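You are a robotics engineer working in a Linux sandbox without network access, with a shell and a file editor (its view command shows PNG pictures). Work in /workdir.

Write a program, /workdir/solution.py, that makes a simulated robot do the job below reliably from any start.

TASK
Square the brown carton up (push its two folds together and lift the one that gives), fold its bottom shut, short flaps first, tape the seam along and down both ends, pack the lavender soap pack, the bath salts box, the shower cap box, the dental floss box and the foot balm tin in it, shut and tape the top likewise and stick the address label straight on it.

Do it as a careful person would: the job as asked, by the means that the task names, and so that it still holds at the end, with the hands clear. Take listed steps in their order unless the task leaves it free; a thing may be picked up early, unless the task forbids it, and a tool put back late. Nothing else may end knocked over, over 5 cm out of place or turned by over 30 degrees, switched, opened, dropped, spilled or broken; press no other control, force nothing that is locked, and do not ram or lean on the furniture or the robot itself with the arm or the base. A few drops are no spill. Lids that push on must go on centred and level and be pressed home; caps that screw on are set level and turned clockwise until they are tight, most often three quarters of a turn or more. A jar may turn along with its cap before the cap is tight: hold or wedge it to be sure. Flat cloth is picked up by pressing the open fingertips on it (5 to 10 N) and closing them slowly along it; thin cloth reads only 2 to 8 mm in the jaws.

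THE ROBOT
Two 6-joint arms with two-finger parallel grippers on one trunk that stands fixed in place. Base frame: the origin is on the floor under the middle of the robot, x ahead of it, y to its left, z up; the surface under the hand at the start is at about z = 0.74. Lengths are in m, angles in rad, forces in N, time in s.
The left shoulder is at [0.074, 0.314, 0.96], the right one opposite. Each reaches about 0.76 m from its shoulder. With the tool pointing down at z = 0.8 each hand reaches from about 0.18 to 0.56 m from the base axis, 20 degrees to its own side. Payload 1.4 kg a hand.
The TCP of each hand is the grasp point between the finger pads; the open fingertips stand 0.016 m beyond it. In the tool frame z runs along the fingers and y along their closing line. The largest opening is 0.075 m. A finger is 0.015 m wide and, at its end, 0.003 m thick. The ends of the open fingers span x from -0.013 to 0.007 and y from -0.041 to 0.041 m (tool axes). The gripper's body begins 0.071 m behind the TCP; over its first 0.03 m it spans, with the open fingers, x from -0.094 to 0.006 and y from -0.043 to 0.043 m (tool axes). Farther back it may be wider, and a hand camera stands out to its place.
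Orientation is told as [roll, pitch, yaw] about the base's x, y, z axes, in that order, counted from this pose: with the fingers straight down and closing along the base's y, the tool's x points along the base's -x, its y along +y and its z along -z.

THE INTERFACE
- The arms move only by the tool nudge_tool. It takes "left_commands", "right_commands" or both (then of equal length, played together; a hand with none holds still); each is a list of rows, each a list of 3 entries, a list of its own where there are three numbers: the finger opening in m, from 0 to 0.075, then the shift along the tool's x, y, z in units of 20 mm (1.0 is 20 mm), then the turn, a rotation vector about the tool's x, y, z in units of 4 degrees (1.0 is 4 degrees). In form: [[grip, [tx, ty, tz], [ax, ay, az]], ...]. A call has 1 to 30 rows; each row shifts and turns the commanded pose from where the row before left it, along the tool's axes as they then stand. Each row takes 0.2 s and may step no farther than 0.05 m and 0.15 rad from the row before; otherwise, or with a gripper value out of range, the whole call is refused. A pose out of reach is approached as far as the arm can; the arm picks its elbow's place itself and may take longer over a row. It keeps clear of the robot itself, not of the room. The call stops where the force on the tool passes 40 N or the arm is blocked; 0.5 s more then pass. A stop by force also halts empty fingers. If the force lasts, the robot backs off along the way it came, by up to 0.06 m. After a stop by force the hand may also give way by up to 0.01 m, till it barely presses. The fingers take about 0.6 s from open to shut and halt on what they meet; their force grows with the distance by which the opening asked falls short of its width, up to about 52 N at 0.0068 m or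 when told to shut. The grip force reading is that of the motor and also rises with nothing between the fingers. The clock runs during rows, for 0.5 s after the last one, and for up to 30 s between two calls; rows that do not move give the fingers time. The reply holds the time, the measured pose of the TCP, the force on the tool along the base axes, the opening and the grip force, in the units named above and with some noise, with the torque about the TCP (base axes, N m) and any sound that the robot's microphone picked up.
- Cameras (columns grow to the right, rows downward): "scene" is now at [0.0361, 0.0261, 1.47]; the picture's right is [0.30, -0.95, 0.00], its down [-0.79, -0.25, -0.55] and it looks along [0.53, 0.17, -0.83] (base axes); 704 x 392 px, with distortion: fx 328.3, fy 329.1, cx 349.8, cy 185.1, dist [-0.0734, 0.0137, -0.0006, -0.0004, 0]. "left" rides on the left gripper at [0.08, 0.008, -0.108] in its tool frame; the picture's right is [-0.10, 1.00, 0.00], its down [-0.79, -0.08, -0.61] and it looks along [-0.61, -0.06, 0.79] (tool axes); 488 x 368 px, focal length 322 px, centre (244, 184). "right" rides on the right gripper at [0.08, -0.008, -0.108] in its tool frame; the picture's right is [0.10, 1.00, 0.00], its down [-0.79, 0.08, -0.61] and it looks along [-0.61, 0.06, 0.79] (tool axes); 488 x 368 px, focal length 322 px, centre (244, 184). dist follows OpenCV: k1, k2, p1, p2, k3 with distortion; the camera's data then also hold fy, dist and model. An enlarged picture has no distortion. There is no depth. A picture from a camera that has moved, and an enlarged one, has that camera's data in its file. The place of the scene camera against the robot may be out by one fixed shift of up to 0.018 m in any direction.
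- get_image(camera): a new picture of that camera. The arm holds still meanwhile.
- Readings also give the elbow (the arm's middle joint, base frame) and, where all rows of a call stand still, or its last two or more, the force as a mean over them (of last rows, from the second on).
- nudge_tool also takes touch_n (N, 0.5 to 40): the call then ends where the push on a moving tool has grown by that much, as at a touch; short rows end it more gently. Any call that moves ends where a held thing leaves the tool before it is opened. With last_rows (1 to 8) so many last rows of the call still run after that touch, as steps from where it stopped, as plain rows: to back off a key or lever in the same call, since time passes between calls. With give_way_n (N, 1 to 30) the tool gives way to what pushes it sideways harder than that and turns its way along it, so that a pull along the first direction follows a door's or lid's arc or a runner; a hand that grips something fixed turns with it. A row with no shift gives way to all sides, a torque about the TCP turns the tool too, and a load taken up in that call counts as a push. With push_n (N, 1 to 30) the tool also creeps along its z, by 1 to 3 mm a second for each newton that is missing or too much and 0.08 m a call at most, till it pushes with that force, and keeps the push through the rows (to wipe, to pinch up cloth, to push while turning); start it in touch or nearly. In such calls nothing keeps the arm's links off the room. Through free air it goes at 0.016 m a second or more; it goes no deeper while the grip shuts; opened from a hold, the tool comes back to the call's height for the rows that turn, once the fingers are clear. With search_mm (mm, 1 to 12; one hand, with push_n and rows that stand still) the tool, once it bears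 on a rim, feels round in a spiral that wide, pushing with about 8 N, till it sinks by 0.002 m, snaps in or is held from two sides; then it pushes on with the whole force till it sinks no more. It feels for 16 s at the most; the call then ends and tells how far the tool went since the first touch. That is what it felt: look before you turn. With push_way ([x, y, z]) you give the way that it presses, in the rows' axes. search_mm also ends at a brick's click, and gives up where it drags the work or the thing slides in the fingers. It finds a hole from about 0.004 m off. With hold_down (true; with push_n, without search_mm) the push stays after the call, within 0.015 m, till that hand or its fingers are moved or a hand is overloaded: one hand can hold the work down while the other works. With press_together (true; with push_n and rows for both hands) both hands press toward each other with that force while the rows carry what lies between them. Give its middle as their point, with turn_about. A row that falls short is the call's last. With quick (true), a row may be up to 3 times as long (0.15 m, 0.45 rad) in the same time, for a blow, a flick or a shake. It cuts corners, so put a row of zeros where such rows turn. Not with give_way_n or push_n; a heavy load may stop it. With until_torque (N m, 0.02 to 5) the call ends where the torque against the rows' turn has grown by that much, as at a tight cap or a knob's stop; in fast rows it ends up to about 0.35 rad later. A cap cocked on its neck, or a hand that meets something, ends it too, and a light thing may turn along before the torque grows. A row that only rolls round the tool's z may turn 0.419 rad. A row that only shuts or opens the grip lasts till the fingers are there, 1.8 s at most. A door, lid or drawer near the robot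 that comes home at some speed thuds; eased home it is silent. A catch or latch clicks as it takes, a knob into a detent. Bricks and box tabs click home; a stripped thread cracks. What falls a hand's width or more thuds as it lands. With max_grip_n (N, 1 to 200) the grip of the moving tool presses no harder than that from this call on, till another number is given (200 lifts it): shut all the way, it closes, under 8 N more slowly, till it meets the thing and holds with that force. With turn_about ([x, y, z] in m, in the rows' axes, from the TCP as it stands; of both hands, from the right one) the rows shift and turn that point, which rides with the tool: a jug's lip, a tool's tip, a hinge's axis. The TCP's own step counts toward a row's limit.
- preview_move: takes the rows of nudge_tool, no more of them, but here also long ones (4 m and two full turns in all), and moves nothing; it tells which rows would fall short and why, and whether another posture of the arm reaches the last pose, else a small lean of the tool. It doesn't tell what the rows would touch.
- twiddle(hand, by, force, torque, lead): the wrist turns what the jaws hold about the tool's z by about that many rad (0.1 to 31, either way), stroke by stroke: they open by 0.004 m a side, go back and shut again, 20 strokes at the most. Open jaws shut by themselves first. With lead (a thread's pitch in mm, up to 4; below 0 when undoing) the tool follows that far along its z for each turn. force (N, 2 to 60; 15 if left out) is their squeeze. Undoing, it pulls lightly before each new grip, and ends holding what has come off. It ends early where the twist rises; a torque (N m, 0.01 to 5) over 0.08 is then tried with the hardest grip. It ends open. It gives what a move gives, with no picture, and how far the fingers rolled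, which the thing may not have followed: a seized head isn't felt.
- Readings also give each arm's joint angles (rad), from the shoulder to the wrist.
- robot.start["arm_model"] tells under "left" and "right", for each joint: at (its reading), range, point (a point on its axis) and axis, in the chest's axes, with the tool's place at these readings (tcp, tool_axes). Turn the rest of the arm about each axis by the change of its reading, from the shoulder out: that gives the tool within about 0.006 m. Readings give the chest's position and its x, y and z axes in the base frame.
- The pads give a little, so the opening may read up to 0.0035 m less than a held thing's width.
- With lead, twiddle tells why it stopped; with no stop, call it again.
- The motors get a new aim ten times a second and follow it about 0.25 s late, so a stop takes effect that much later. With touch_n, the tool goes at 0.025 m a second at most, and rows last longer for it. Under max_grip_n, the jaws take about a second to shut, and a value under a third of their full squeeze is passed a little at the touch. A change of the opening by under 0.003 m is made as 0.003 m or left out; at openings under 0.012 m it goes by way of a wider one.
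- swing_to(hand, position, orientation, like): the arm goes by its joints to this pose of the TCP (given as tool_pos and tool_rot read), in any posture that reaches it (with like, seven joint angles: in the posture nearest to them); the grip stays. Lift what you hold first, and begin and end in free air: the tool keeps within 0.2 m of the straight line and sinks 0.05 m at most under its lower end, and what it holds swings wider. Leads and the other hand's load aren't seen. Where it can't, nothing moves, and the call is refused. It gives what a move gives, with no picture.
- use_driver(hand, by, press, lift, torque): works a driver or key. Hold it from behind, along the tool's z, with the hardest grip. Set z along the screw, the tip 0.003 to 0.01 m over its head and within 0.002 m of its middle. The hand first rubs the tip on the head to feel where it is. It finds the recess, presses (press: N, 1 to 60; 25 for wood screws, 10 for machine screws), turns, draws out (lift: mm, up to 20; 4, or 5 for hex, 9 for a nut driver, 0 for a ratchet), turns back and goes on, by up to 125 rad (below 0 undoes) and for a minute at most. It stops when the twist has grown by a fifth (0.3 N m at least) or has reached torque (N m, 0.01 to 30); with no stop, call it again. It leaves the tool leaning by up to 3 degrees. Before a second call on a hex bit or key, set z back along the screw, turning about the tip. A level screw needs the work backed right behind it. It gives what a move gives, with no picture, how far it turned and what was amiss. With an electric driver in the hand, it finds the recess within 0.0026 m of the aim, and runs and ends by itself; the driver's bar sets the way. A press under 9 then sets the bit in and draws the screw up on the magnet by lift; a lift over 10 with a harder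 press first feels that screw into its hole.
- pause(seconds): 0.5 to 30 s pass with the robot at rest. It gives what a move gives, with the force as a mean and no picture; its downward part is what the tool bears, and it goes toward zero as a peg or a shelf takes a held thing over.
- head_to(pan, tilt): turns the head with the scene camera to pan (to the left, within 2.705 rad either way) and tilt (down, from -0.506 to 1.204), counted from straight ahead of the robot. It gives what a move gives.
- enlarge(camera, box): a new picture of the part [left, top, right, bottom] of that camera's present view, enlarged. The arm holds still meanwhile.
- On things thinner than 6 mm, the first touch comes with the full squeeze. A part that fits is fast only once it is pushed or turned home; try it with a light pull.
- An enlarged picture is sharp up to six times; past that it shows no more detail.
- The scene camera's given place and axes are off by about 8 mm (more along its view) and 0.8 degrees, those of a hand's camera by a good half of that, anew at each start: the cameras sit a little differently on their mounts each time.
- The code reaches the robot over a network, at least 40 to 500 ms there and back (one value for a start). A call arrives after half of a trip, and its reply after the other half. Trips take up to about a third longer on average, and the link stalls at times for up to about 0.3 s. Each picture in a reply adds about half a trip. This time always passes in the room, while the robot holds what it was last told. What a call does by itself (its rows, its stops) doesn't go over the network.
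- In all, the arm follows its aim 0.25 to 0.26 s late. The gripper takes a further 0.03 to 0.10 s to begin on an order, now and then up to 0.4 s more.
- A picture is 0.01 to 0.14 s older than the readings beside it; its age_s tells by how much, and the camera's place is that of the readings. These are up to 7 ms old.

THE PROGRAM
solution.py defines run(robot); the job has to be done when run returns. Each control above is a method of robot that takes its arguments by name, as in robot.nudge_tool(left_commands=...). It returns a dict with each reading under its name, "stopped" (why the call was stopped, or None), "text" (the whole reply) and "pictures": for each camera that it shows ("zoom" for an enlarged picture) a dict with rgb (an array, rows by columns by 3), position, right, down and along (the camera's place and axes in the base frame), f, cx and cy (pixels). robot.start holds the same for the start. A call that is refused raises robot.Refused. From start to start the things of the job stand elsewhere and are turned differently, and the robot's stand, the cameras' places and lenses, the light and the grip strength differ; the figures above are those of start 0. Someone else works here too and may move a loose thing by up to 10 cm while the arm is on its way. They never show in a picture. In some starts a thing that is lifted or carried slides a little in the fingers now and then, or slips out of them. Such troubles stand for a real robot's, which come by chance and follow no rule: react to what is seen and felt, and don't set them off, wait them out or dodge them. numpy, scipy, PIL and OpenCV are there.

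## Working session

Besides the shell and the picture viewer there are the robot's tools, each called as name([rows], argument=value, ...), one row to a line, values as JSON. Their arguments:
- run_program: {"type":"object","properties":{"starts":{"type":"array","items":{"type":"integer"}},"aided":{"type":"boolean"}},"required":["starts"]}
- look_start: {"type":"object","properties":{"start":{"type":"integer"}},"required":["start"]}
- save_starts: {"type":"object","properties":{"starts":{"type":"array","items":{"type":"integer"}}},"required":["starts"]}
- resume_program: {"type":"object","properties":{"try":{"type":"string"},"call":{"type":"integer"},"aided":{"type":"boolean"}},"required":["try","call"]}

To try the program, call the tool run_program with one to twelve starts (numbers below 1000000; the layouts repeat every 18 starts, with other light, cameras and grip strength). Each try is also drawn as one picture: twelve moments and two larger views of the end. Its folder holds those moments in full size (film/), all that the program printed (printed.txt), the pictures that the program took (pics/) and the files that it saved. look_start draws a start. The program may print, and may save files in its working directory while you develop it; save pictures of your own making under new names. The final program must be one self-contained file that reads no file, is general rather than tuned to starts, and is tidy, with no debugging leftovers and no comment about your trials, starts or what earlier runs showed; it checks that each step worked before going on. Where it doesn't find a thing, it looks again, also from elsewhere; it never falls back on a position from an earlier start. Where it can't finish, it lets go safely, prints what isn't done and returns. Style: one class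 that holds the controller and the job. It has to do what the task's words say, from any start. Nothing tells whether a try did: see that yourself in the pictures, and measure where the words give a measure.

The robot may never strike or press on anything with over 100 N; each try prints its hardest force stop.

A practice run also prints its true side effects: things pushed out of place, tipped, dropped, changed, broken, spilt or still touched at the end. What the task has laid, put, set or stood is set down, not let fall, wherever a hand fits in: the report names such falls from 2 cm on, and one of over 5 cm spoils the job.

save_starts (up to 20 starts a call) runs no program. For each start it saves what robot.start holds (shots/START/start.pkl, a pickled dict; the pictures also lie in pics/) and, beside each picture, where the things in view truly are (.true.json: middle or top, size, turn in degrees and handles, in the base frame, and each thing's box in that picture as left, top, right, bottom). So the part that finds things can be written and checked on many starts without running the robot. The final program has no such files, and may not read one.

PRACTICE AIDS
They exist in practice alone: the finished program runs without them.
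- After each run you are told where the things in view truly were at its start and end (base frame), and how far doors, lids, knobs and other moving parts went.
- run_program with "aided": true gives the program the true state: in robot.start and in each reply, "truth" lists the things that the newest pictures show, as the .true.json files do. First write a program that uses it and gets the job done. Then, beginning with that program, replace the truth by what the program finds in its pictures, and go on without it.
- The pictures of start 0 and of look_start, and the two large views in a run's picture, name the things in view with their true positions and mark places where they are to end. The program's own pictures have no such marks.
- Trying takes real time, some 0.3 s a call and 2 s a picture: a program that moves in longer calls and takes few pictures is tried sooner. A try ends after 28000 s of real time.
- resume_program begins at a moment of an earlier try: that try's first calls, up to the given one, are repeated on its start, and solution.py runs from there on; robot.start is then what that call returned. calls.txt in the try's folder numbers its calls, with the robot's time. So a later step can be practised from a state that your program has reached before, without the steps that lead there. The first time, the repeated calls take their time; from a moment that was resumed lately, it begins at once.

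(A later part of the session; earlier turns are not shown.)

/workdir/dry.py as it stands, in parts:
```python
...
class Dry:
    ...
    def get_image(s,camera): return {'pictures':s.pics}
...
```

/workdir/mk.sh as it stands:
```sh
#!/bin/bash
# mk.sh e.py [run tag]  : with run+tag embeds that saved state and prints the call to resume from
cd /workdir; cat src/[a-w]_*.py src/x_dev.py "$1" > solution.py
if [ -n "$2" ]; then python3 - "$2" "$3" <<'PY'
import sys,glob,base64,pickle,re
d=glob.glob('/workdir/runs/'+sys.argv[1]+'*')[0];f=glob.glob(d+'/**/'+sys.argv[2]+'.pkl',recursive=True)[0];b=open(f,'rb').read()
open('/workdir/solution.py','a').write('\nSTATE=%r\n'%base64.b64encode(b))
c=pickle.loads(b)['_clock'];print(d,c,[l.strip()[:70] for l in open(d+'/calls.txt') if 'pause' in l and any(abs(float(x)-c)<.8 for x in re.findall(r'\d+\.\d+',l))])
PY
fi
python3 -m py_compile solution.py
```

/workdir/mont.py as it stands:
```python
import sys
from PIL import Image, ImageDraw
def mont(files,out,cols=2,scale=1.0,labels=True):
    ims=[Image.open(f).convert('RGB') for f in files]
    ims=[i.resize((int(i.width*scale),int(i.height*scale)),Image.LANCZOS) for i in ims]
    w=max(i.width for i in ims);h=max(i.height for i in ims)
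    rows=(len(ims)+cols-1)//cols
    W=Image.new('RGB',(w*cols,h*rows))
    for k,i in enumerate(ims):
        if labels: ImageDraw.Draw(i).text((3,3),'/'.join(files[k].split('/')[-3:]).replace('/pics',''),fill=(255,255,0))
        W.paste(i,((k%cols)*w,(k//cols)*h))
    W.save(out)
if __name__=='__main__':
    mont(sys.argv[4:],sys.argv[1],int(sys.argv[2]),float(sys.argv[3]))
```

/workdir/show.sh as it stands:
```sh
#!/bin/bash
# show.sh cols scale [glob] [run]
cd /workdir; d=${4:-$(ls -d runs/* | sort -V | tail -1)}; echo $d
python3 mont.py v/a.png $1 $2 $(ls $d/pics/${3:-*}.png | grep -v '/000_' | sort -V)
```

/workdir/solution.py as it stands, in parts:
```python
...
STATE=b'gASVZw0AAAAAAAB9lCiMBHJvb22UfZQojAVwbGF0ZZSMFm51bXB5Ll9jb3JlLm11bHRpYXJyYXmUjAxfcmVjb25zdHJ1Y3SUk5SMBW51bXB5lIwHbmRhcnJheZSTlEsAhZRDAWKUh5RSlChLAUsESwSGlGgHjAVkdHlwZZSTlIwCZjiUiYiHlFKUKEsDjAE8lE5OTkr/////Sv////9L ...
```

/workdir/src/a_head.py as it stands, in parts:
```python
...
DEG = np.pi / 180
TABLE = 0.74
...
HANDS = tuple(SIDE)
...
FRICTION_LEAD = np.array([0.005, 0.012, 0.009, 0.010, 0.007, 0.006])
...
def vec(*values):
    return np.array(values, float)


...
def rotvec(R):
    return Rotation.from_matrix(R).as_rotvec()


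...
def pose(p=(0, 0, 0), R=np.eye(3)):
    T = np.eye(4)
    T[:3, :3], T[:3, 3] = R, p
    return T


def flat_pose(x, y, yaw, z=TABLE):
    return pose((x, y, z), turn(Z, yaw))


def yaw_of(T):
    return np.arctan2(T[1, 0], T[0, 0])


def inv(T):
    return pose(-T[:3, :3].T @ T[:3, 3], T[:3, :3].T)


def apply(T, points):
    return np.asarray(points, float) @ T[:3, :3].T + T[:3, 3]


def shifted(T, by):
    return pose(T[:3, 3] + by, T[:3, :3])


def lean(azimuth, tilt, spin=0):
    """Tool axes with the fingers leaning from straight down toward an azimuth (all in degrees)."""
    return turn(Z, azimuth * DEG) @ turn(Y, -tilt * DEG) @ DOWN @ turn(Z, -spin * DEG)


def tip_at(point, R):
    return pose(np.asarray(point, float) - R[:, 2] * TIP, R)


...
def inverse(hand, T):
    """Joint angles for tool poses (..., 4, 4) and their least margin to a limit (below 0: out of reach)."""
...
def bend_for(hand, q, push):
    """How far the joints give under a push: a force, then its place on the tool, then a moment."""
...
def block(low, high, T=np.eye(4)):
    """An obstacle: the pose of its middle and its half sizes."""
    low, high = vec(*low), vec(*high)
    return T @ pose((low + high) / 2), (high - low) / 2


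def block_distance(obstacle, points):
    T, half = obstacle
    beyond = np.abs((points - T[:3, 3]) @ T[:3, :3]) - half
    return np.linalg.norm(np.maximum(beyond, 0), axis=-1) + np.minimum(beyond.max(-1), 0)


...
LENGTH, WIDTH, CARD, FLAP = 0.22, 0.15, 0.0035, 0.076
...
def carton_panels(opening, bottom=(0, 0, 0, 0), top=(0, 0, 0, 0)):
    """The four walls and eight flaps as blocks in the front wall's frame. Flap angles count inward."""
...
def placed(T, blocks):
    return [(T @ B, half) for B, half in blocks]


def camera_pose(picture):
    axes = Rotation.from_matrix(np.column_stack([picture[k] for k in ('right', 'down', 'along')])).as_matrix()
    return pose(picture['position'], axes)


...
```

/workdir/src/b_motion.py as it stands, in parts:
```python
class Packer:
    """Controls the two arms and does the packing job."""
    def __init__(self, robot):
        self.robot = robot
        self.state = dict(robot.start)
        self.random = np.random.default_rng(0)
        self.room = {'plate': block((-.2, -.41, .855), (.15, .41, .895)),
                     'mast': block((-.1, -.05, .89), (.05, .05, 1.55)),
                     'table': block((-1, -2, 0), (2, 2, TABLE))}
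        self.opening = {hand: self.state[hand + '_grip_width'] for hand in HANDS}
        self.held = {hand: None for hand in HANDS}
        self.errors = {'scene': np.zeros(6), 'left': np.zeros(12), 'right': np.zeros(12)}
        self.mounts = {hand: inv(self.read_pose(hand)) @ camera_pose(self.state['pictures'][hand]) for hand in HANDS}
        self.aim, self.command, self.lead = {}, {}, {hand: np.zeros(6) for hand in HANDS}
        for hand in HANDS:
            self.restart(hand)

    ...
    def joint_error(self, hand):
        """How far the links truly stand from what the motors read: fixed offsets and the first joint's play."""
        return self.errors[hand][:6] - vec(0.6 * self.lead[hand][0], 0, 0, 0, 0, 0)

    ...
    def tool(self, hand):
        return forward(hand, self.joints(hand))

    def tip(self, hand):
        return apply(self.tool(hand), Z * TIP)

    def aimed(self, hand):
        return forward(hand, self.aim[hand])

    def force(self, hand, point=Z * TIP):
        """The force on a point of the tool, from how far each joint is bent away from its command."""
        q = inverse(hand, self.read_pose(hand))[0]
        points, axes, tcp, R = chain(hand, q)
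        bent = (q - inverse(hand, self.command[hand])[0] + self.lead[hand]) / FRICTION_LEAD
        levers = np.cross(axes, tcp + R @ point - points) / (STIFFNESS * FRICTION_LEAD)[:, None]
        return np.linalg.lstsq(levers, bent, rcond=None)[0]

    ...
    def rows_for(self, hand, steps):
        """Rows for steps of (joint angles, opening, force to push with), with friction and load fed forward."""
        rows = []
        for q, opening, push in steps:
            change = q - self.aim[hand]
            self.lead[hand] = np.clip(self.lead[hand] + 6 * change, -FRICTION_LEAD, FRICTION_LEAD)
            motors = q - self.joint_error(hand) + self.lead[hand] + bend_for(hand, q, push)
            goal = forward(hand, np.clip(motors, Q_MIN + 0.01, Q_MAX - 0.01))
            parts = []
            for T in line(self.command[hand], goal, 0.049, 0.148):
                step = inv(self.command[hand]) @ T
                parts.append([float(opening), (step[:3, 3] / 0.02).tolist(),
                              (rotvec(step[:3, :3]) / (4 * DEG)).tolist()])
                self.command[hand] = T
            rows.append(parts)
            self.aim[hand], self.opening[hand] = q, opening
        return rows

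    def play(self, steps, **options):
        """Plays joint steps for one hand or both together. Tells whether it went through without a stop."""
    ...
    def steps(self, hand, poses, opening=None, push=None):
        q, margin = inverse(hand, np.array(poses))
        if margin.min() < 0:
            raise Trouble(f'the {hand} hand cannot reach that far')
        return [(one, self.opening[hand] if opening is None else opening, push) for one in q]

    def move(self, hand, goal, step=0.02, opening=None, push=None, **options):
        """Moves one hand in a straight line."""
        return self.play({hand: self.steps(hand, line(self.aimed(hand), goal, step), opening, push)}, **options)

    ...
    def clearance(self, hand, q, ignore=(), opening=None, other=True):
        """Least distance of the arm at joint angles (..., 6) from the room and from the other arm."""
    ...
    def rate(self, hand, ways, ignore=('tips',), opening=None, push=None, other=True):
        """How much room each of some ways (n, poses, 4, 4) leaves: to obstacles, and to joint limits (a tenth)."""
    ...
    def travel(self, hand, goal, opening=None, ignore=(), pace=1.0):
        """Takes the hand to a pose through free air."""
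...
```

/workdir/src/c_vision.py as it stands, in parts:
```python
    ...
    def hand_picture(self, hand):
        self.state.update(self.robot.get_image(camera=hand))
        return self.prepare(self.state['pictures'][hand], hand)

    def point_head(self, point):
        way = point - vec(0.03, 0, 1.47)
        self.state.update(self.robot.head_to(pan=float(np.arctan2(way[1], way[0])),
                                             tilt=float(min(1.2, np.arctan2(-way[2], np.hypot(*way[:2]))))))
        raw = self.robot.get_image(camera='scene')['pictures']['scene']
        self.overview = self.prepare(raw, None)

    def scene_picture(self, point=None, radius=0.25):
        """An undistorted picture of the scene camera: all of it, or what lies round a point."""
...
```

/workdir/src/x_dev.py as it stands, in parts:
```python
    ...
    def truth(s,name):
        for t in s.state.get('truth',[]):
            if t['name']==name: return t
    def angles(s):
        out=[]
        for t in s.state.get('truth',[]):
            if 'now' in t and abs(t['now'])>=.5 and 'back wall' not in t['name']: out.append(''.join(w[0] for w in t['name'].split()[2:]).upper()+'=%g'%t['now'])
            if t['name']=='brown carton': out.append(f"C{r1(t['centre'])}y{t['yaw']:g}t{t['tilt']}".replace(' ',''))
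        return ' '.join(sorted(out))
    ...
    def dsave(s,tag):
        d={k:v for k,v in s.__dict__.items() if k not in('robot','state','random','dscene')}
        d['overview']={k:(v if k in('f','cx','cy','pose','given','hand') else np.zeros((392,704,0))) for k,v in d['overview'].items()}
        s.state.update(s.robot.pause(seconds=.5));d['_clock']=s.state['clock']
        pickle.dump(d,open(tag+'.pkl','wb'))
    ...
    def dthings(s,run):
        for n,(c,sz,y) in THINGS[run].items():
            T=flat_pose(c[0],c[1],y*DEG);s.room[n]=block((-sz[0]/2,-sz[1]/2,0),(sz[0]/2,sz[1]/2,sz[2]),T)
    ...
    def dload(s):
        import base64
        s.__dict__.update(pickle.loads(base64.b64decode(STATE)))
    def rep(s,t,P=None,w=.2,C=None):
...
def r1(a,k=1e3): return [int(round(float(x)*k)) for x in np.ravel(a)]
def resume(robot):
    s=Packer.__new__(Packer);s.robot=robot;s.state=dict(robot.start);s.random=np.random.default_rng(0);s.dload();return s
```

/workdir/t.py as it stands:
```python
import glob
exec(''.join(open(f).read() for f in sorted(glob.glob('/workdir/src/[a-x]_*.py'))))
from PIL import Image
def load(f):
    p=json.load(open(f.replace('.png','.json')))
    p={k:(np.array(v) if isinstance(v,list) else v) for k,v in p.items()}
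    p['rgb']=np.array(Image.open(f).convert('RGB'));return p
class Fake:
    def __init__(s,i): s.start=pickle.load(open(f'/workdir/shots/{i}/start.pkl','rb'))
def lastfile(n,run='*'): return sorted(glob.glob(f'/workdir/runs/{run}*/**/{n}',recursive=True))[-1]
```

View /workdir/v/a.png

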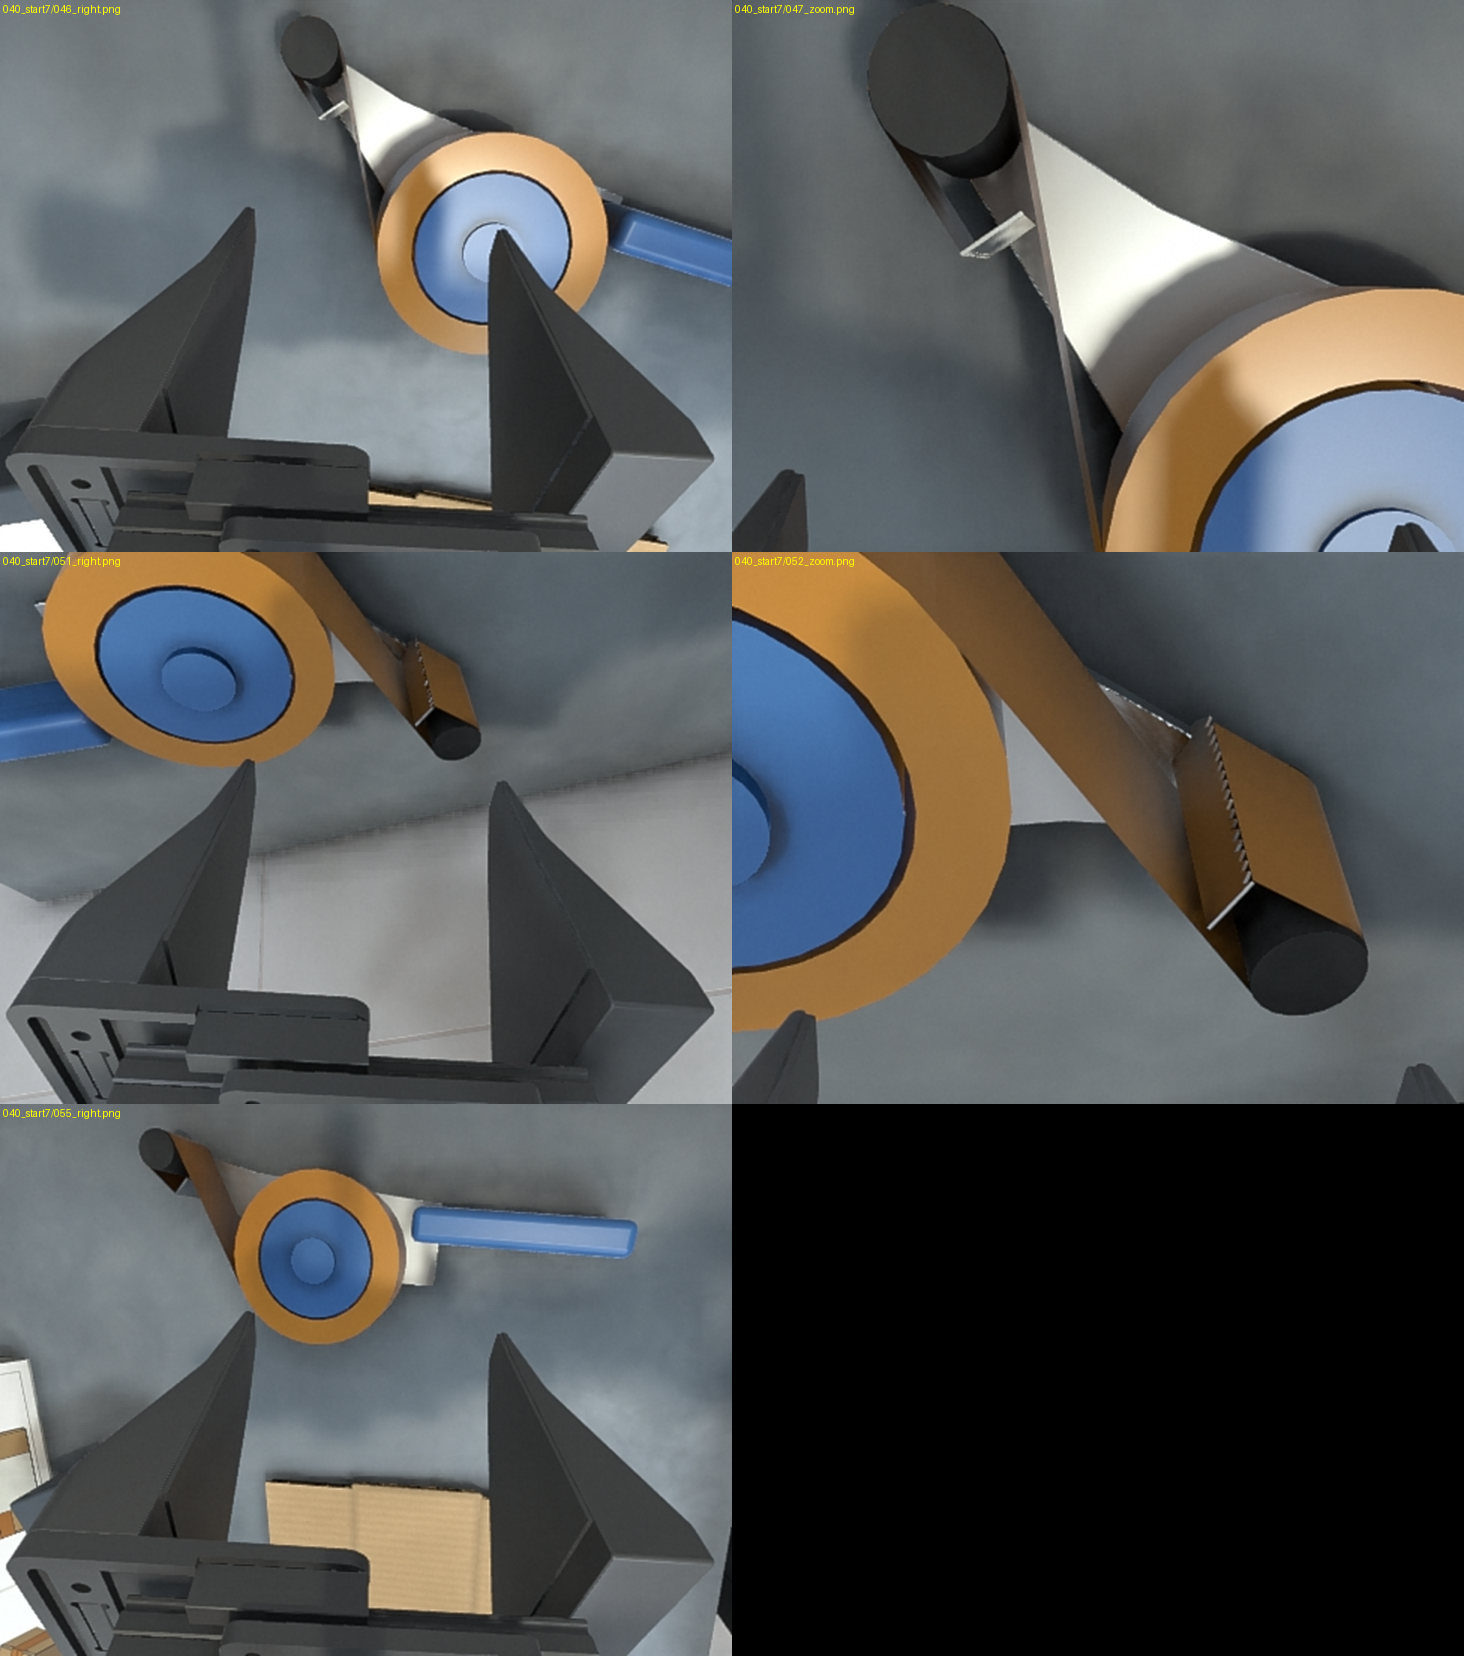

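```bash
cd /workdir
cat > /tmp/s1.py <<'E'
exec(open('/workdir/t.py').read())
s=Packer(Fake(7))
ROLLER=vec(.1415,-.0505,0.002)
def grasp(beta):
    R=lean(0,beta);x0=-.04-max(0,np.tan((42-beta)*DEG))*.05
    return tip_at((x0,-.0178,-.022),R)
def gunpose(S,p,phi):
    R=np.column_stack([vec(np.cos(phi*DEG),0,-np.sin(phi*DEG)),vec(np.sin(phi*DEG),0,np.cos(phi*DEG)),-Y])
    return S@pose(np.array(p)-R@ROLLER,R)
for H in (.108,.184):
  for beta in (0,20,35,45):
    print('H',H,'beta',beta)
    for cx,cy in ((.33,-.05),(.40,-.05),(.40,-.2),(.46,-.1)):
        row=[]
        for psi in range(-30,120,15):
            S=flat_pose(cx,cy,psi*DEG)
            keys=[((.126,0,H-.05),90),((.126,0,H),85),((0,0,H+.012),65),((-.126,0,H),45),((-.126,0,H-.05),40),((-.126,0,H-.05),70)]
            T=np.array([[gunpose(S,p,f)@grasp(beta) for p,f in keys]])
            row.append(s.rate('right',T,(),opening=.022,other=False)[0])
        print('  ',(cx,cy),r1(row))
print(list(range(-30,120,15)))
E
python3 /tmp/s1.py
```

```text
H 0.108 beta 0
   (0.33, -0.05) [-108, -108, -108, -205, -190, -218, -238, -250, -255, -251]
   (0.4, -0.05) [-108, -108, -108, -216, -250, -278, -297, -307, -307, -298]
   (0.4, -0.2) [-108, -178, -173, -200, -222, -235, -242, -240, -230, -226]
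   (0.46, -0.1) [-108, -108, -108, -262, -294, -318, -331, -334, -328, -313]
H 0.108 beta 20
   (0.33, -0.05) [-86, -70, -44, -43, -69, -138, -183, -211, -225, -227]
   (0.4, -0.05) [-76, -59, -28, -54, -136, -203, -245, -269, -279, -276]
   (0.4, -0.2) [-52, -87, -43, -116, -164, -194, -210, -215, -210, -226]
   (0.46, -0.1) [-64, -42, -46, -120, -204, -257, -287, -302, -304, -293]
H 0.108 beta 35
   (0.33, -0.05) [-101, -75, -47, -51, -50, -104, -146, -175, -192, -198]
   (0.4, -0.05) [-83, -56, -18, -58, -110, -165, -206, -232, -245, -245]
   (0.4, -0.2) [-62, -49, -29, -83, -127, -159, -178, -186, -183, -216]
   (0.46, -0.1) [-64, -33, -58, -108, -168, -216, -248, -266, -271, -263]
H 0.108 beta 45
   (0.33, -0.05) [-105, -101, -73, -27, -47, -91, -126, -153, -169, -174]
   (0.4, -0.05) [-90, -60, -27, -63, -103, -149, -183, -207, -219, -220]
   (0.4, -0.2) [-92, -64, -29, -72, -109, -137, -155, -163, -161, -207]
   (0.46, -0.1) [-67, -34, -66, -109, -154, -195, -223, -239, -244, -243]
H 0.184 beta 0
   (0.33, -0.05) [-108, -108, -108, -108, -212, -240, -261, -274, -279, -275]
   (0.4, -0.05) [-108, -108, -108, -238, -272, -299, -318, -329, -330, -322]
   (0.4, -0.2) [-108, -108, -193, -222, -245, -260, -266, -264, -255, -248]
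   (0.46, -0.1) [-108, -108, -108, -282, -313, -337, -352, -357, -351, -336]
H 0.184 beta 20
   (0.33, -0.05) [-86, -70, -44, 0, -105, -173, -217, -243, -257, -259]
   (0.4, -0.05) [-76, -59, -28, -73, -169, -236, -277, -301, -310, -307]
   (0.4, -0.2) [-52, -22, -81, -152, -198, -227, -243, -247, -242, -252]
   (0.46, -0.1) [-64, -42, -66, -151, -235, -288, -319, -333, -334, -323]
H 0.184 beta 35
   (0.33, -0.05) [-101, -75, -47, -30, -89, -143, -185, -214, -230, -235]
   (0.4, -0.05) [-83, -56, -34, -82, -145, -201, -243, -270, -282, -282]
   (0.4, -0.2) [-62, -29, -70, -123, -167, -198, -216, -224, -221, -246]
   (0.46, -0.1) [-64, -33, -82, -139, -202, -252, -285, -303, -307, -299]
H 0.184 beta 45
   (0.33, -0.05) [-105, -101, -73, -41, -88, -132, -168, -195, -210, -215]
   (0.4, -0.05) [-90, -60, -48, -89, -140, -187, -223, -248, -260, -260]
   (0.4, -0.2) [-92, -64, -71, -115, -151, -179, -197, -204, -203, -239]
   (0.46, -0.1) [-67, -49, -92, -140, -191, -233, -263, -280, -284, -277]
[-30, -15, 0, 15, 30, 45, 60, 75, 90, 105]
```

```bash
cd /workdir && cat > /tmp/s1.py <<'E'
exec(open('/workdir/t.py').read())
s=Packer(Fake(7))
ROLLER=vec(.1415,-.0505,0.002)
def grasp(beta,rev=False):
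    if rev: return tip_at((-.037,-.0178,-.022),lean(0,beta,180))
    R=lean(0,beta);x0=-.04-max(0,np.tan((42-beta)*DEG))*.05
    return tip_at((x0,-.0178,-.022),R)
def gunpose(S,p,phi):
    R=np.column_stack([vec(np.cos(phi*DEG),0,-np.sin(phi*DEG)),vec(np.sin(phi*DEG),0,np.cos(phi*DEG)),-Y])
    return S@pose(np.array(p)-R@ROLLER,R)
phis=np.arange(10,140,5)
# needed: far wall phi>=75, top 20..120, near wall <=45 , cut>=62
def ok(S,H,G):
    out=[];sc=[]
    for p,lo,hi in (((.126,0,H-.05),80,130),((.126,0,H),75,130),((0,0,H+.012),20,120),((-.126,0,H),10,50),((-.126,0,H-.05),10,45),((-.126,0,H-.05),70,75)):
        f=phis[(phis>=lo)&(phis<=hi)]
        r=s.rate('right',np.array([[gunpose(S,p,a)@G] for a in f]),(),opening=.022,other=False)
        sc.append(r.max());out.append(int(f[r.argmax()]))
    return min(sc),out,int(np.argmin(sc))
for rev,beta in ((0,0),(0,20),(0,35),(0,45),(1,0),(1,30),(1,50)):
    G=grasp(beta,rev);res=[]
    for cx in (.33,.40,.47):
      for cy in (.05,-.05,-.15,-.25):
        best=max(((min(ok(flat_pose(cx,cy,psi*DEG),H,G) for H in (.108,.184)),psi) for psi in range(-180,180,15)))
        res.append(f"{cx},{cy}:{best[0][0]*1e3:.0f}@{best[1]}k{best[0][2]}")
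    print('rev',rev,'beta',beta,' '.join(res))
E
time python3 /tmp/s1.py
```

```text
rev 0 beta 0 0.33,0.05:-73@-15k5 0.33,-0.05:-73@-30k5 0.33,-0.15:-73@-45k5 0.33,-0.25:-73@-60k5 0.4,0.05:-73@-45k5 0.4,-0.05:-73@0k5 0.4,-0.15:-73@-30k5 0.4,-0.25:-73@-60k5 0.47,0.05:-73@-90k5 0.47,-0.05:-73@-30k5 0.47,-0.15:-73@-135k5 0.47,-0.25:-73@-45k5
rev 0 beta 20 0.33,0.05:-32@15k5 0.33,-0.05:-9@15k4 0.33,-0.15:-36@0k3 0.33,-0.25:-13@-30k3 0.4,0.05:-33@15k0 0.4,-0.05:-28@0k5 0.4,-0.15:3@0k4 0.4,-0.25:-22@-15k3 0.47,0.05:-40@0k5 0.47,-0.05:-26@0k0 0.47,-0.15:-25@-15k5 0.47,-0.25:-27@-15k0
rev 0 beta 35 0.33,0.05:-21@15k5 0.33,-0.05:-19@15k4 0.33,-0.15:-25@15k3 0.33,-0.25:-19@-30k3 0.4,0.05:-42@0k5 0.4,-0.05:-17@0k5 0.4,-0.15:5@0k4 0.4,-0.25:0@-15k4 0.47,0.05:-52@0k0 0.47,-0.05:-43@0k0 0.47,-0.15:-14@-15k5 0.47,-0.25:-19@-30k5
rev 0 beta 45 0.33,0.05:-20@15k5 0.33,-0.05:-13@15k4 0.33,-0.15:-23@0k3 0.33,-0.25:-25@-90k5 0.4,0.05:-42@0k5 0.4,-0.05:-20@0k4 0.4,-0.15:-1@0k4 0.4,-0.25:-6@-15k4 0.47,0.05:-59@-15k5 0.47,-0.05:-43@-15k5 0.47,-0.15:-17@-15k4 0.47,-0.25:-26@-30k4
rev 1 beta 0 0.33,0.05:-11@30k4 0.33,-0.05:6@-90k0 0.33,-0.15:3@-75k4 0.33,-0.25:16@-90k0 0.4,0.05:22@-75k3 0.4,-0.05:25@-75k4 0.4,-0.15:30@-75k0 0.4,-0.25:26@-90k0 0.47,0.05:34@-60k4 0.47,-0.05:44@-60k4 0.47,-0.15:39@-75k0 0.47,-0.25:38@-90k0
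rev 1 beta 30 0.33,0.05:-23@15k3 0.33,-0.05:2@15k4 0.33,-0.15:9@-75k4 0.33,-0.25:29@-75k4 0.4,0.05:-21@-45k4 0.4,-0.05:9@0k4 0.4,-0.15:38@-75k4 0.4,-0.25:43@-75k4 0.47,0.05:14@-30k4 0.47,-0.05:39@-60k4 0.47,-0.15:50@-60k0 0.47,-0.25:50@-75k0
rev 1 beta 50 0.33,0.05:-30@-30k3 0.33,-0.05:-19@-30k3 0.33,-0.15:9@0k4 0.33,-0.25:3@-60k3 0.4,0.05:-34@-30k1 0.4,-0.05:-5@-45k4 0.4,-0.15:9@-45k4 0.4,-0.25:32@-60k3 0.47,0.05:-71@-30k1 0.47,-0.05:-29@-45k1 0.47,-0.15:15@-45k1 0.47,-0.25:41@-60k1
real	0m14.097s
user	0m14.208s
sys	0m0.032s
```

```bash
cd /workdir && python3 - <<'E'
import re
p='src/b_motion.py';t=open(p).read()
t=t.replace("""        self.held = {hand: None for hand in HANDS}
""","""        self.held, self.load = dict.fromkeys(HANDS), dict.fromkeys(HANDS)
""")
t=t.replace("""        bent = (q - inverse(hand, self.command[hand])[0] + self.lead[hand]) / FRICTION_LEAD
""","""        bent = q - inverse(hand, self.command[hand])[0] + self.lead[hand] + bend_for(hand, q, self.load[hand])
""").replace("return np.linalg.lstsq(levers, bent, rcond=None)[0]","return np.linalg.lstsq(levers, bent / FRICTION_LEAD, rcond=None)[0]")
t=t.replace("""            motors = q - self.joint_error(hand) + self.lead[hand] + bend_for(hand, q, push)
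""","""            bend = bend_for(hand, q, push) + bend_for(hand, q, self.load[hand])
            motors = q - self.joint_error(hand) + self.lead[hand] + bend
""")
open(p,'w').write(t)
p='src/x_dev.py';t=open(p).read()
t=t.replace("        s.__dict__.update(pickle.loads(base64.b64decode(STATE)))","        s.load=dict.fromkeys(HANDS);s.__dict__.update(pickle.loads(base64.b64decode(STATE)))")
open(p,'w').write(t)
p='src/a_head.py';t=open(p).read()
t=t.replace("""def camera_pose(picture):""","""# Tape gun, lying on its side: x along the handle toward the head, z up from the table.
ROLL, ROLL_RADIUS = vec(0.036, 0.008, 0.031), 0.054
ROLLER, ROLLER_RADIUS = vec(0.1415, -0.0505, 0.031), 0.012
HANDLE_Y, HANDLE_WIDTH = -0.0178, 0.022
GUN_BLOCKS = [block((-.1535, -.029, 0), (-.03, -.007, .047)), block((-.018, -.046, 0), (.09, .062, .058)),
              block((.09, -.0625, 0), (.1535, -.015, .058))]
GUN_BALLS = np.array([(x, HANDLE_Y, .029, .02) for x in (-.138, -.11, -.08, -.05)]
                     + [(.036 + .04 * np.cos(a), .008 + .04 * np.sin(a), z, .018)
                        for a in np.arange(10) * np.pi / 5 for z in (.014, .044)]
                     + [(x, y, z, .014) for x, y in ((.1415, -.0505), (.11, -.036)) for z in (.012, .031, .048)])


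def camera_pose(picture):""")
open(p,'w').write(t)
E
cat > e.py <<'E'
def balls_in(T,balls): return np.column_stack([apply(T,balls[:,:3]),balls[:,3]])
NAT=tip_at((-.062,HANDLE_Y,.007),lean(0,20));REV=tip_at((-.036,HANDLE_Y,.007),lean(0,15,180))
def run(robot):
    s=resume(robot);h='right'
    print(list(s.room));s.dthings(1);s.room.pop('gun')
    s.room['feeder']=block((-.08,-.08,0),(.08,.08,.08),flat_pose(.74,-.28,0))
    s.state.update(robot.get_image(camera='scene'));print(s.angles())
    for k,b in enumerate(placed(s.carton,carton_panels(80*DEG))): s.room['c%d'%k]=b
    home=flat_pose(.556,-.496,14*DEG);best=None
    rng=s.random;P=[flat_pose(rng.uniform(.3,.6),rng.uniform(-.62,-.4),rng.uniform(-2.2,2.2)) for _ in range(1500)]
    sc=np.minimum(s.rate(h,[[p@NAT,shifted(p@NAT,.06*Z)] for p in P],opening=.06),s.rate(h,[[p@REV,shifted(p@REV,.06*Z)] for p in P],opening=.06))
    for i,p in enumerate(P):
        c=apply(p,GUN_BALLS[:,:3]);sc[i]=min([sc[i],(c[:,0]-.26).min()]+[(block_distance(o,c)-GUN_BALLS[:,3]).min() for n,o in s.room.items() if n!='table'])
    park=P[sc.argmax()];print('!park',r1(park[:2,3]),yaw_of(park)/DEG,sc.max())
    def take(G,g):
        for k,b in enumerate(placed(G,GUN_BLOCKS)): s.room['g%d'%k]=b
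        s.travel(h,shifted(G@g,.075*Z),.06);s.move(h,G@g,.015)
        s.play({h:[(s.aim[h],0,None)]*2},max_grip_n=200);s.opening[h]=0
        for k in range(3): del s.room['g%d'%k]
        print('grip',s.state[h+'_grip_width'],s.state[h+'_finger_force'],r1(inv(G@g)@s.tool(h)[:,3])[:3])
        s.held[h]=balls_in(inv(g),GUN_BALLS);c=apply(inv(g),(.02,0,.028))
        s.move(h,shifted(G@g,.09*Z),.015);F=s.force(h,c);print('F',F,r1(rotvec(s.tool(h)[:3,:3]@s.aimed(h)[:3,:3].T),1/DEG),s.state[h+'_force'])
        s.load[h]=np.r_[0,0,np.clip(-F[2],0,6),c];s.move(h,shifted(G@g,.10*Z))
        s.scene_picture(apply(G,(0,0,.1)),.2);print(s.truth('blue tape gun'),r1((s.tool(h)@inv(g))@[0,0,.029,1]))
    take(home,NAT)
    s.travel(h,shifted(park@NAT,.05*Z));s.move(h,shifted(park@NAT,.002*Z),.01);s.load[h]=None;s.move(h,park@NAT)
    s.play({h:[(s.aim[h],.06,None)]*2});s.held[h]=None;s.move(h,shifted(park@NAT,.08*Z))
    s.scene_picture(apply(park,(0,0,.0)),.2);t=s.truth('blue tape gun');print(t)
    if t: park=flat_pose(*t['centre'][:2],t['yaw']*DEG)
    take(park,REV);s.hand_picture(h);s.dsave('gun')
E
./mk.sh e.py 039 sq; python3 dry.py 1
```

```text
/workdir/runs/039_start1 163.3 ['78 163.3 s pause']
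dry ok 15 calls ['!park [401, -432] 59.97513860943201 0.033683508458551066']
```

resume_program(try="039_start1", call=78, aided=true)

```text
start 1: the program ran to its end; ended at 202 s after 21 calls; force stops 0; side effects: pc carton front bottom is still touched; pc gun is still touched; picture: runs/041_start1/film.png
truly, at the start (base frame, m): brown carton middle [0.517, -0.131, 0.742], turned -85.0 degrees; lavender soap pack middle [0.289, 0.158, 0.754], turned -56.0 degrees; brown carton inside top [0.473, -0.135, 0.818], turned -85.0 degrees; bath salts box middle [0.363, 0.059, 0.759], turned -101.0 degrees; shower cap box middle [0.474, 0.295, 0.751], turned 76.0 degrees; dental floss box middle [0.406, 0.175, 0.75], turned 119.0 degrees; foot balm tin middle [0.486, 0.14, 0.752], turned 167.0 degrees; address label middle [0.692, -0.28, 0.815], turned -90.0 degrees; brown carton left bottom flap middle [0.429, -0.103, 0.748], turned to 0.0 degrees (shut 90.0, open 0.0); brown carton right bottom flap middle [0.448, -0.323, 0.744], turned to -0.0 degrees (shut 90.0, open 0.0); brown carton front bottom flap middle [0.428, -0.139, 0.742], turned to 0.0 degrees (shut 90.0, open 0.0); brown carton back bottom flap middle [0.441, -0.288, 0.751], turned to 0.0 degrees (shut 90.0, open 0.0); brown carton left wall middle [0.514, -0.096, 0.748], turned to 2.0 degrees (shut 90.0, open 0.0); blue tape gun middle [0.556, -0.496, 0.769], turned 14.0 degrees; brown carton left top flap middle [0.599, -0.089, 0.748], turned to 0.0 degrees (shut 90.0, open 0.0); brown carton back wall middle [0.53, -0.281, 0.751], turned to 178.0 degrees (shut 90.0, open 0.0)
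truly, at the end (base frame, m): brown carton middle [0.535, -0.117, 0.743], turned -90.0 degrees; lavender soap pack middle [0.289, 0.158, 0.754], turned -56.0 degrees; brown carton inside top [0.489, -0.117, 0.819], turned -90.0 degrees; shower cap box middle [0.474, 0.295, 0.751], turned 76.0 degrees; dental floss box middle [0.406, 0.175, 0.75], turned 119.0 degrees; foot balm tin middle [0.486, 0.14, 0.752], turned 167.0 degrees; address label middle [0.699, -0.235, 0.824], turned -113.0 degrees; brown carton front bottom flap middle [0.446, -0.117, 0.742], turned to 1.0 degrees (shut 90.0, open 0.0); blue tape gun middle [0.399, -0.438, 0.861], turned 60.0 degrees; brown carton right bottom flap middle [0.448, -0.244, 0.816], turned to -1.4 degrees (shut 90.0, open 0.0); brown carton right wall middle [0.533, -0.243, 0.818], turned to 79.4 degrees (shut 90.0, open 0.0); brown carton back bottom flap middle [0.451, -0.145, 0.916], turned to -38.5 degrees (shut 90.0, open 0.0); brown carton left bottom flap middle [0.448, -0.019, 0.817], turned to -0.0 degrees (shut 90.0, open 0.0); brown carton back wall middle [0.532, -0.145, 0.894], turned to 100.6 degrees (shut 90.0, open 0.0); brown carton left wall middle [0.533, -0.019, 0.819], turned to 79.4 degrees (shut 90.0, open 0.0); brown carton front top flap middle [0.623, -0.117, 0.744], turned to 0.0 degrees (shut 90.0, open 0.0)
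truly, parts that move: brown carton left bottom flap turns from 90 (shut) to 0 (open) degrees: 0 at the start, 0 to 0 on the way, -0 at the end; brown carton right bottom flap turns from 90 (shut) to 0 (open) degrees: -0 at the start, -10 to 0.2 on the way, -1.4 at the end; brown carton front bottom flap turns from 90 (shut) to 0 (open) degrees: 0 at the start, 0 to 1.2 on the way, 1 at the end; brown carton back bottom flap turns from 90 (shut) to 0 (open) degrees: 0 at the start, -68.6 to 0 on the way, -38.5 at the end; brown carton left wall turns from 90 (shut) to 0 (open) degrees: 2 at the start, 2 to 79.8 on the way, 79.4 at the end; brown carton left top flap turns from 90 (shut) to 0 (open) degrees: 0 at the start, 0 to 0 on the way, 0 at the end; brown carton back wall turns from 90 (shut) to 0 (open) degrees: 178 at the start, 68.6 to 178 on the way, 100.6 at the end; brown carton right wall turns from 90 (shut) to 0 (open) degrees: 72.5 at the start, 72.5 to 111.4 on the way, 79.4 at the end
['plate', 'mast', 'table', 'column', 'wall', 'gun', 'feeder', 'salts']
BBF=-38.5 C[535,-117,743]y-90t1 FBF=1 LW=79.7 RBF=-1.4 RTF=-6 RW=79.7
!park [401, -432] 59.97513860943201 0.033683508458551066
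grip 0.0219 54.4 [2, -1, -2]
F [ 0.0923  0.3505 -3.5214] [2, 5, -1] [-1.4, 1.8, -6.5]
{'name': 'blue tape gun', 'centre': [0.553, -0.499, 0.856], 'size': [0.307, 0.125, 0.058], 'yaw': 14.0, 'tilt': 1, 'foot_top_z': [0.823, 0.889], 'handles': [[0.467, -0.538, 0.858]]} [552, -498, 859, 1000]
{'name': 'blue tape gun', 'centre': [0.401, -0.433, 0.769], 'size': [0.307, 0.125, 0.058], 'yaw': 60.0, 'tilt': 0, 'foot_top_z': [0.74, 0.798], 'handles': [[0.369, -0.523, 0.769]]}
grip 0.0219 53.9 [-3, -2, 1]
F [-0.1025 -0.5313 -3.2248] [-2, 3, 0] [-1.9, 2.6, -5.7]
{'name': 'blue tape gun', 'centre': [0.399, -0.437, 0.861], 'size': [0.307, 0.125, 0.058], 'yaw': 60.0, 'tilt': 2, 'foot_top_z': [0.827, 0.895], 'handles': [[0.367, -0.527, 0.864]]} [397, -436, 861, 1000]
```

```bash
cd /workdir
cat > g.py <<'E'
def balls_in(T,balls): return np.column_stack([apply(T,balls[:,:3]),balls[:,3]])
NAT=tip_at((-.062,HANDLE_Y,.007),lean(0,20));REV=tip_at((-.036,HANDLE_Y,.007),lean(0,15,180))
def gunpose(S,p,phi):
    R=np.column_stack([vec(np.cos(phi*DEG),0,-np.sin(phi*DEG)),vec(np.sin(phi*DEG),0,np.cos(phi*DEG)),-Y])
    return S@pose(np.array(p)-R@ROLLER,R)
RP=apply(inv(REV),ROLLER)
def gunsteps(s,S,keys,step=.008):
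    out=[]
    for a,b in zip(keys,keys[1:]):
        a,b=vec(*a),vec(*b);n=int(np.ceil(max(np.linalg.norm(b[:2]-a[:2])/step,abs(b[2]-a[2])/4,np.abs(b[3:]-a[3:]).max()/1.5,1)))
        for k in range(1,n+1):
            x,z,phi,fx,fz=a+(b-a)*k/n
            out+=s.steps('right',[gunpose(S,(x,0,z),phi)@REV],0,np.r_[S[:3,:3]@(fx,0,fz),RP])
    return out
def gunrep(s,S,tag,w=.13):
    G=s.tool('right')@inv(REV);p=apply(G,ROLLER);L=inv(S)@G
    if w: s.scene_picture(p,w)
    print(tag,r1(apply(inv(S),p)),'phi',round(np.arctan2(-L[2,0],L[0,0])/DEG),'ax',r1(L[[0,2],2],1/DEG),'F',r1(s.force('right',RP)@S[:3,:3],10),s.angles(),(s.state['stopped'] or '')[:80],s.state.get('text','').partition('sound')[2][:80])
E
cat g.py > e.py; cat >> e.py <<'E'
def run(robot):
    s=resume(robot);h='right';C=s.carton=flat_pose(.535,-.117,-90*DEG,TABLE+CARD)
    S=flat_pose(.535,-.145,-90*DEG);H=.155
    if 'x' in DO:
        s.move('left',shifted(s.aimed('left'),vec(0,0,.012)));s.move('left',shifted(s.aimed('left'),vec(-.07,0,.02)))
    keys=[(.15,H-.05,100,0,0),(.122,H-.05,100,0,0),(.114,H-.05,100,-3,0),(.121,H-.01,100,-3,0),(.123,H+.002,95,-1,0),(.118,H+.011,90,0,-1),(.105,H+.012,85,0,-6),
          (0,H+.012,75,0,-6),(-.1,H+.012,55,0,-6),(-.115,H+.011,50,0,-1),(-.124,H,45,1,0),(-.131,H-.045,40,3,0),(-.131,H-.045,58,3,0),(-.133,H-.055,75,3,0)]
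    Q=np.array([inverse(h,gunpose(S,(k[0],0,k[1]),k[2])@REV)[0] for k in keys]);print('!m',r1([inverse(h,gunpose(S,(k[0],0,k[1]),k[2])@REV)[1] for k in keys]))
    best=(-1,)
    for u in (-.07,-.04,0,.03):
      for az in range(-60,10,10):
        for t in (45,52,60):
          for sp in (-90,-60,-30,60,90):
            T=tip_at(apply(C,(u,-.095,.003)),lean(az,t,sp));W=[T,shifted(T,vec(-.05,0,.03))];r=s.rate('left',[W],('tips','c1'),push=vec(0,0,-20),other=False)[0]
            if r>best[0]:
                r=min(r,s.clearance(h,Q,list(s.room),other=inverse('left',T)[0]).min())
                if r>best[0]: best=(r,u,az,t,sp,W)
    print('!',best[:5]);W=best[5]
    s.travel('left',W[1]);s.move('left',shifted(W[0],.006*Z));s.move('left',shifted(W[0],-.003*Z),push=vec(0,0,-20))
    s.travel(h,gunpose(S,(.16,0,H+.0),100)@REV)
    s.move(h,gunpose(S,(keys[0][0],0,keys[0][1]),100)@REV);s.point_head(vec(.5,-.145,.9));s.dsave('t0');gunrep(s,S,'0')
    for a,b in ((0,2),(2,3),(3,6),(6,7),(7,8),(8,11),(11,12),(12,13)):
        s.play({h:gunsteps(s,S,keys[a:b+1])});gunrep(s,S,str(b))
        if b in(7,11): s.dsave('t%d'%b)
DO='x'
E
./mk.sh e.py 041 gun; python3 dry.py 1
```

```text
/workdir/runs/041_start1 201.6 ['99 201.6 s pause']
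dry ok 15 calls ['!m [905, 885, 880, 998, 1048, 1090, 1109, 966, 567, 405, 251, 227, 559, 730]', '! (np.float64(-0.015500316184141055), 0.03, 0, 60, -90)']
```

```bash
cd /workdir && sed -i 's/for u in (-.07,-.04,0,.03):/for u in (-.07,-.03,0,.03,.06,.08):/; s/range(-60,10,10)/range(-60,30,10)/; s/for t in (45,52,60):/for t in (52,60,66):/; s/(-.115,H+.011,50,0,-1),(-.124,H,45,1,0),(-.131,H-.045,40,3,0)/(-.115,H+.011,55,0,-1),(-.124,H,52,1,0),(-.131,H-.045,50,3,0)/; s/(-.1,H+.012,55,0,-6)/(-.1,H+.012,60,0,-6)/' e.py; ./mk.sh e.py 041 gun; python3 dry.py 1
```

```text
/workdir/runs/041_start1 201.6 ['99 201.6 s pause']
dry ok 15 calls ['!m [905, 885, 880, 998, 1048, 1090, 1109, 966, 615, 507, 421, 489, 559, 730]', '! (np.float64(0.01686332626210344), 0, 10, 52, -90)']
```

resume_program(try="041_start1", call=99, aided=true)

```text
start 1: the program ran to its end; ended at 250 s after 29 calls; force stops 0; side effects: pc carton front bottom is still touched; pc gun is still touched; picture: runs/042_start1/film.png
truly, at the start (base frame, m): brown carton middle [0.517, -0.131, 0.742], turned -85.0 degrees; lavender soap pack middle [0.289, 0.158, 0.754], turned -56.0 degrees; brown carton inside top [0.473, -0.135, 0.818], turned -85.0 degrees; bath salts box middle [0.363, 0.059, 0.759], turned -101.0 degrees; shower cap box middle [0.474, 0.295, 0.751], turned 76.0 degrees; dental floss box middle [0.406, 0.175, 0.75], turned 119.0 degrees; foot balm tin middle [0.486, 0.14, 0.752], turned 167.0 degrees; address label middle [0.692, -0.28, 0.815], turned -90.0 degrees; brown carton left bottom flap middle [0.429, -0.103, 0.748], turned to 0.0 degrees (shut 90.0, open 0.0); brown carton right bottom flap middle [0.448, -0.323, 0.744], turned to -0.0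 degrees (shut 90.0, open 0.0); brown carton front bottom flap middle [0.428, -0.139, 0.742], turned to 0.0 degrees (shut 90.0, open 0.0); brown carton back bottom flap middle [0.441, -0.288, 0.751], turned to 0.0 degrees (shut 90.0, open 0.0); brown carton left wall middle [0.514, -0.096, 0.748], turned to 2.0 degrees (shut 90.0, open 0.0); blue tape gun middle [0.556, -0.496, 0.769], turned 14.0 degrees; brown carton left top flap middle [0.599, -0.089, 0.748], turned to 0.0 degrees (shut 90.0, open 0.0); brown carton back wall middle [0.53, -0.281, 0.751], turned to 178.0 degrees (shut 90.0, open 0.0)
truly, at the end (base frame, m): brown carton middle [0.517, -0.064, 0.743], turned -87.0 degrees; lavender soap pack middle [0.289, 0.158, 0.754], turned -56.0 degrees; brown carton inside top [0.47, -0.066, 0.819], turned -87.0 degrees; bath salts box middle [0.363, 0.059, 0.759], turned -101.0 degrees; shower cap box middle [0.474, 0.295, 0.751], turned 76.0 degrees; dental floss box middle [0.406, 0.175, 0.75], turned 119.0 degrees; foot balm tin middle [0.486, 0.14, 0.752], turned 167.0 degrees; address label middle [0.698, -0.235, 0.815], turned -113.0 degrees; brown carton front bottom flap middle [0.428, -0.069, 0.742], turned to 1.7 degrees (shut 90.0, open 0.0); blue tape gun middle [0.534, -0.051, 0.976], turned -96.0 degrees; brown carton left bottom flap middle [0.428, -0.022, 0.782], turned to 0.1 degrees (shut 90.0, open 0.0); brown carton back bottom flap middle [0.439, -0.198, 0.843], turned to -36.9 degrees (shut 90.0, open 0.0); brown carton right bottom flap middle [0.44, -0.244, 0.779], turned to 0.1 degrees (shut 90.0, open 0.0); brown carton back wall middle [0.521, -0.194, 0.822], turned to 149.9 degrees (shut 90.0, open 0.0); brown carton left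 wall middle [0.513, -0.018, 0.784], turned to 30.1 degrees (shut 90.0, open 0.0); brown carton right wall middle [0.524, -0.24, 0.781], turned to 30.1 degrees (shut 90.0, open 0.0)
truly, parts that move: brown carton left bottom flap turns from 90 (shut) to 0 (open) degrees: 0 at the start, 0 to 0.1 on the way, 0.1 at the end; brown carton right bottom flap turns from 90 (shut) to 0 (open) degrees: -0 at the start, -3.4 to 0.1 on the way, 0.1 at the end; brown carton front bottom flap turns from 90 (shut) to 0 (open) degrees: 0 at the start, 0 to 1.7 on the way, 1.7 at the end; brown carton back bottom flap turns from 90 (shut) to 0 (open) degrees: 0 at the start, -38.5 to 0 on the way, -36.9 at the end; brown carton left wall turns from 90 (shut) to 0 (open) degrees: 2 at the start, 2 to 79.7 on the way, 30.1 at the end; brown carton left top flap turns from 90 (shut) to 0 (open) degrees: 0 at the start, 0 to 0 on the way, 0 at the end; brown carton back wall turns from 90 (shut) to 0 (open) degrees: 178 at the start, 100.3 to 178 on the way, 149.9 at the end; brown carton right wall turns from 90 (shut) to 0 (open) degrees: 79.7 at the start, 30.1 to 79.7 on the way, 30.1 at the end
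!m [905, 885, 880, 998, 1048, 1090, 1109, 966, 615, 507, 421, 489, 559, 730]
! (np.float64(0.01686332626210344), 0, 10, 52, -90)
0 [149, -10, 96] phi 100 ax [0, 2] F [0, -5, -2] BBF=-38.2 C[516,-64,743]y-87t1 FBF=1.5 LW=45.8 RBF=-1.6 RW=45.8  
2 [128, -9, 90] phi 99 ax [-2, 2] F [33, 22, -36] BBF=-38.2 C[516,-64,743]y-87t1 FBF=1.4 LW=46.1 RBF=-1.7 RW=46.1  
3 [132, -29, 106] phi 99 ax [-1, 6] F [32, 7, -50] BBF=-38.2 C[517,-64,743]y-87t1 FBF=0.5 LW=48.9 RBF=-3.4 RW=48.9  
6 [110, -51, 116] phi 84 ax [0, 10] F [-3, 6, -11] BBF=-37 C[517,-64,743]y-87t1 FBF=1.3 LW=37.3 RBF=-0.9 RW=37.3  
7 [13, -45, 117] phi 71 ax [1, 10] F [-2, -5, -9] BBF=-36.9 C[517,-64,743]y-87t1 FBF=1.4 LW=36.1 RBF=-0.7 RW=36.1  
8 [-103, -20, 125] phi 59 ax [2, 6] F [-3, -7, -13] BBF=-36.9 C[517,-64,743]y-87t1 FBF=1.4 LW=36.1 RBF=-0.7 RW=36.1  
11 [-80, -16, 130] phi 43 ax [-6, 0] F [-3, -26, 12] BBF=-36.9 C[517,-64,743]y-87t1 FBF=1.4 LW=36.1 RBF=-0.7 RW=36.1  
12 [-90, -13, 99] phi 50 ax [-3, 3] F [-2, -7, -9] BBF=-36.9 C[517,-64,743]y-87t2 FBF=1.5 LW=34 RW=34  
13 [-89, -10, 90] phi 68 ax [-3, 2] F [-2, 1, -3] BBF=-36.9 C[517,-64,743]y-87t2 FBF=1.7 LW=30.1 RW=30.1
```

```bash
cd /workdir && ./show.sh 3 0.72 '*zoom*' runs/042_start1; tail -32 runs/042_start1/calls.txt | cut -c1-110 | head -14
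```

```text
runs/042_start1
97 199.5 s enlarge
98 200.1 s get_image
99 201.6 s pause
100 203.5 s nudge_tool
101 205.3 s nudge_tool
102 208.2 s nudge_tool
103 209.8 s nudge_tool
104 211.2 s nudge_tool
105 216.9 s nudge_tool
106 218.4 s nudge_tool
107 219.8 s head_to
108 220.2 s get_image
109 221.8 s pause
110 222.2 s enlarge
```

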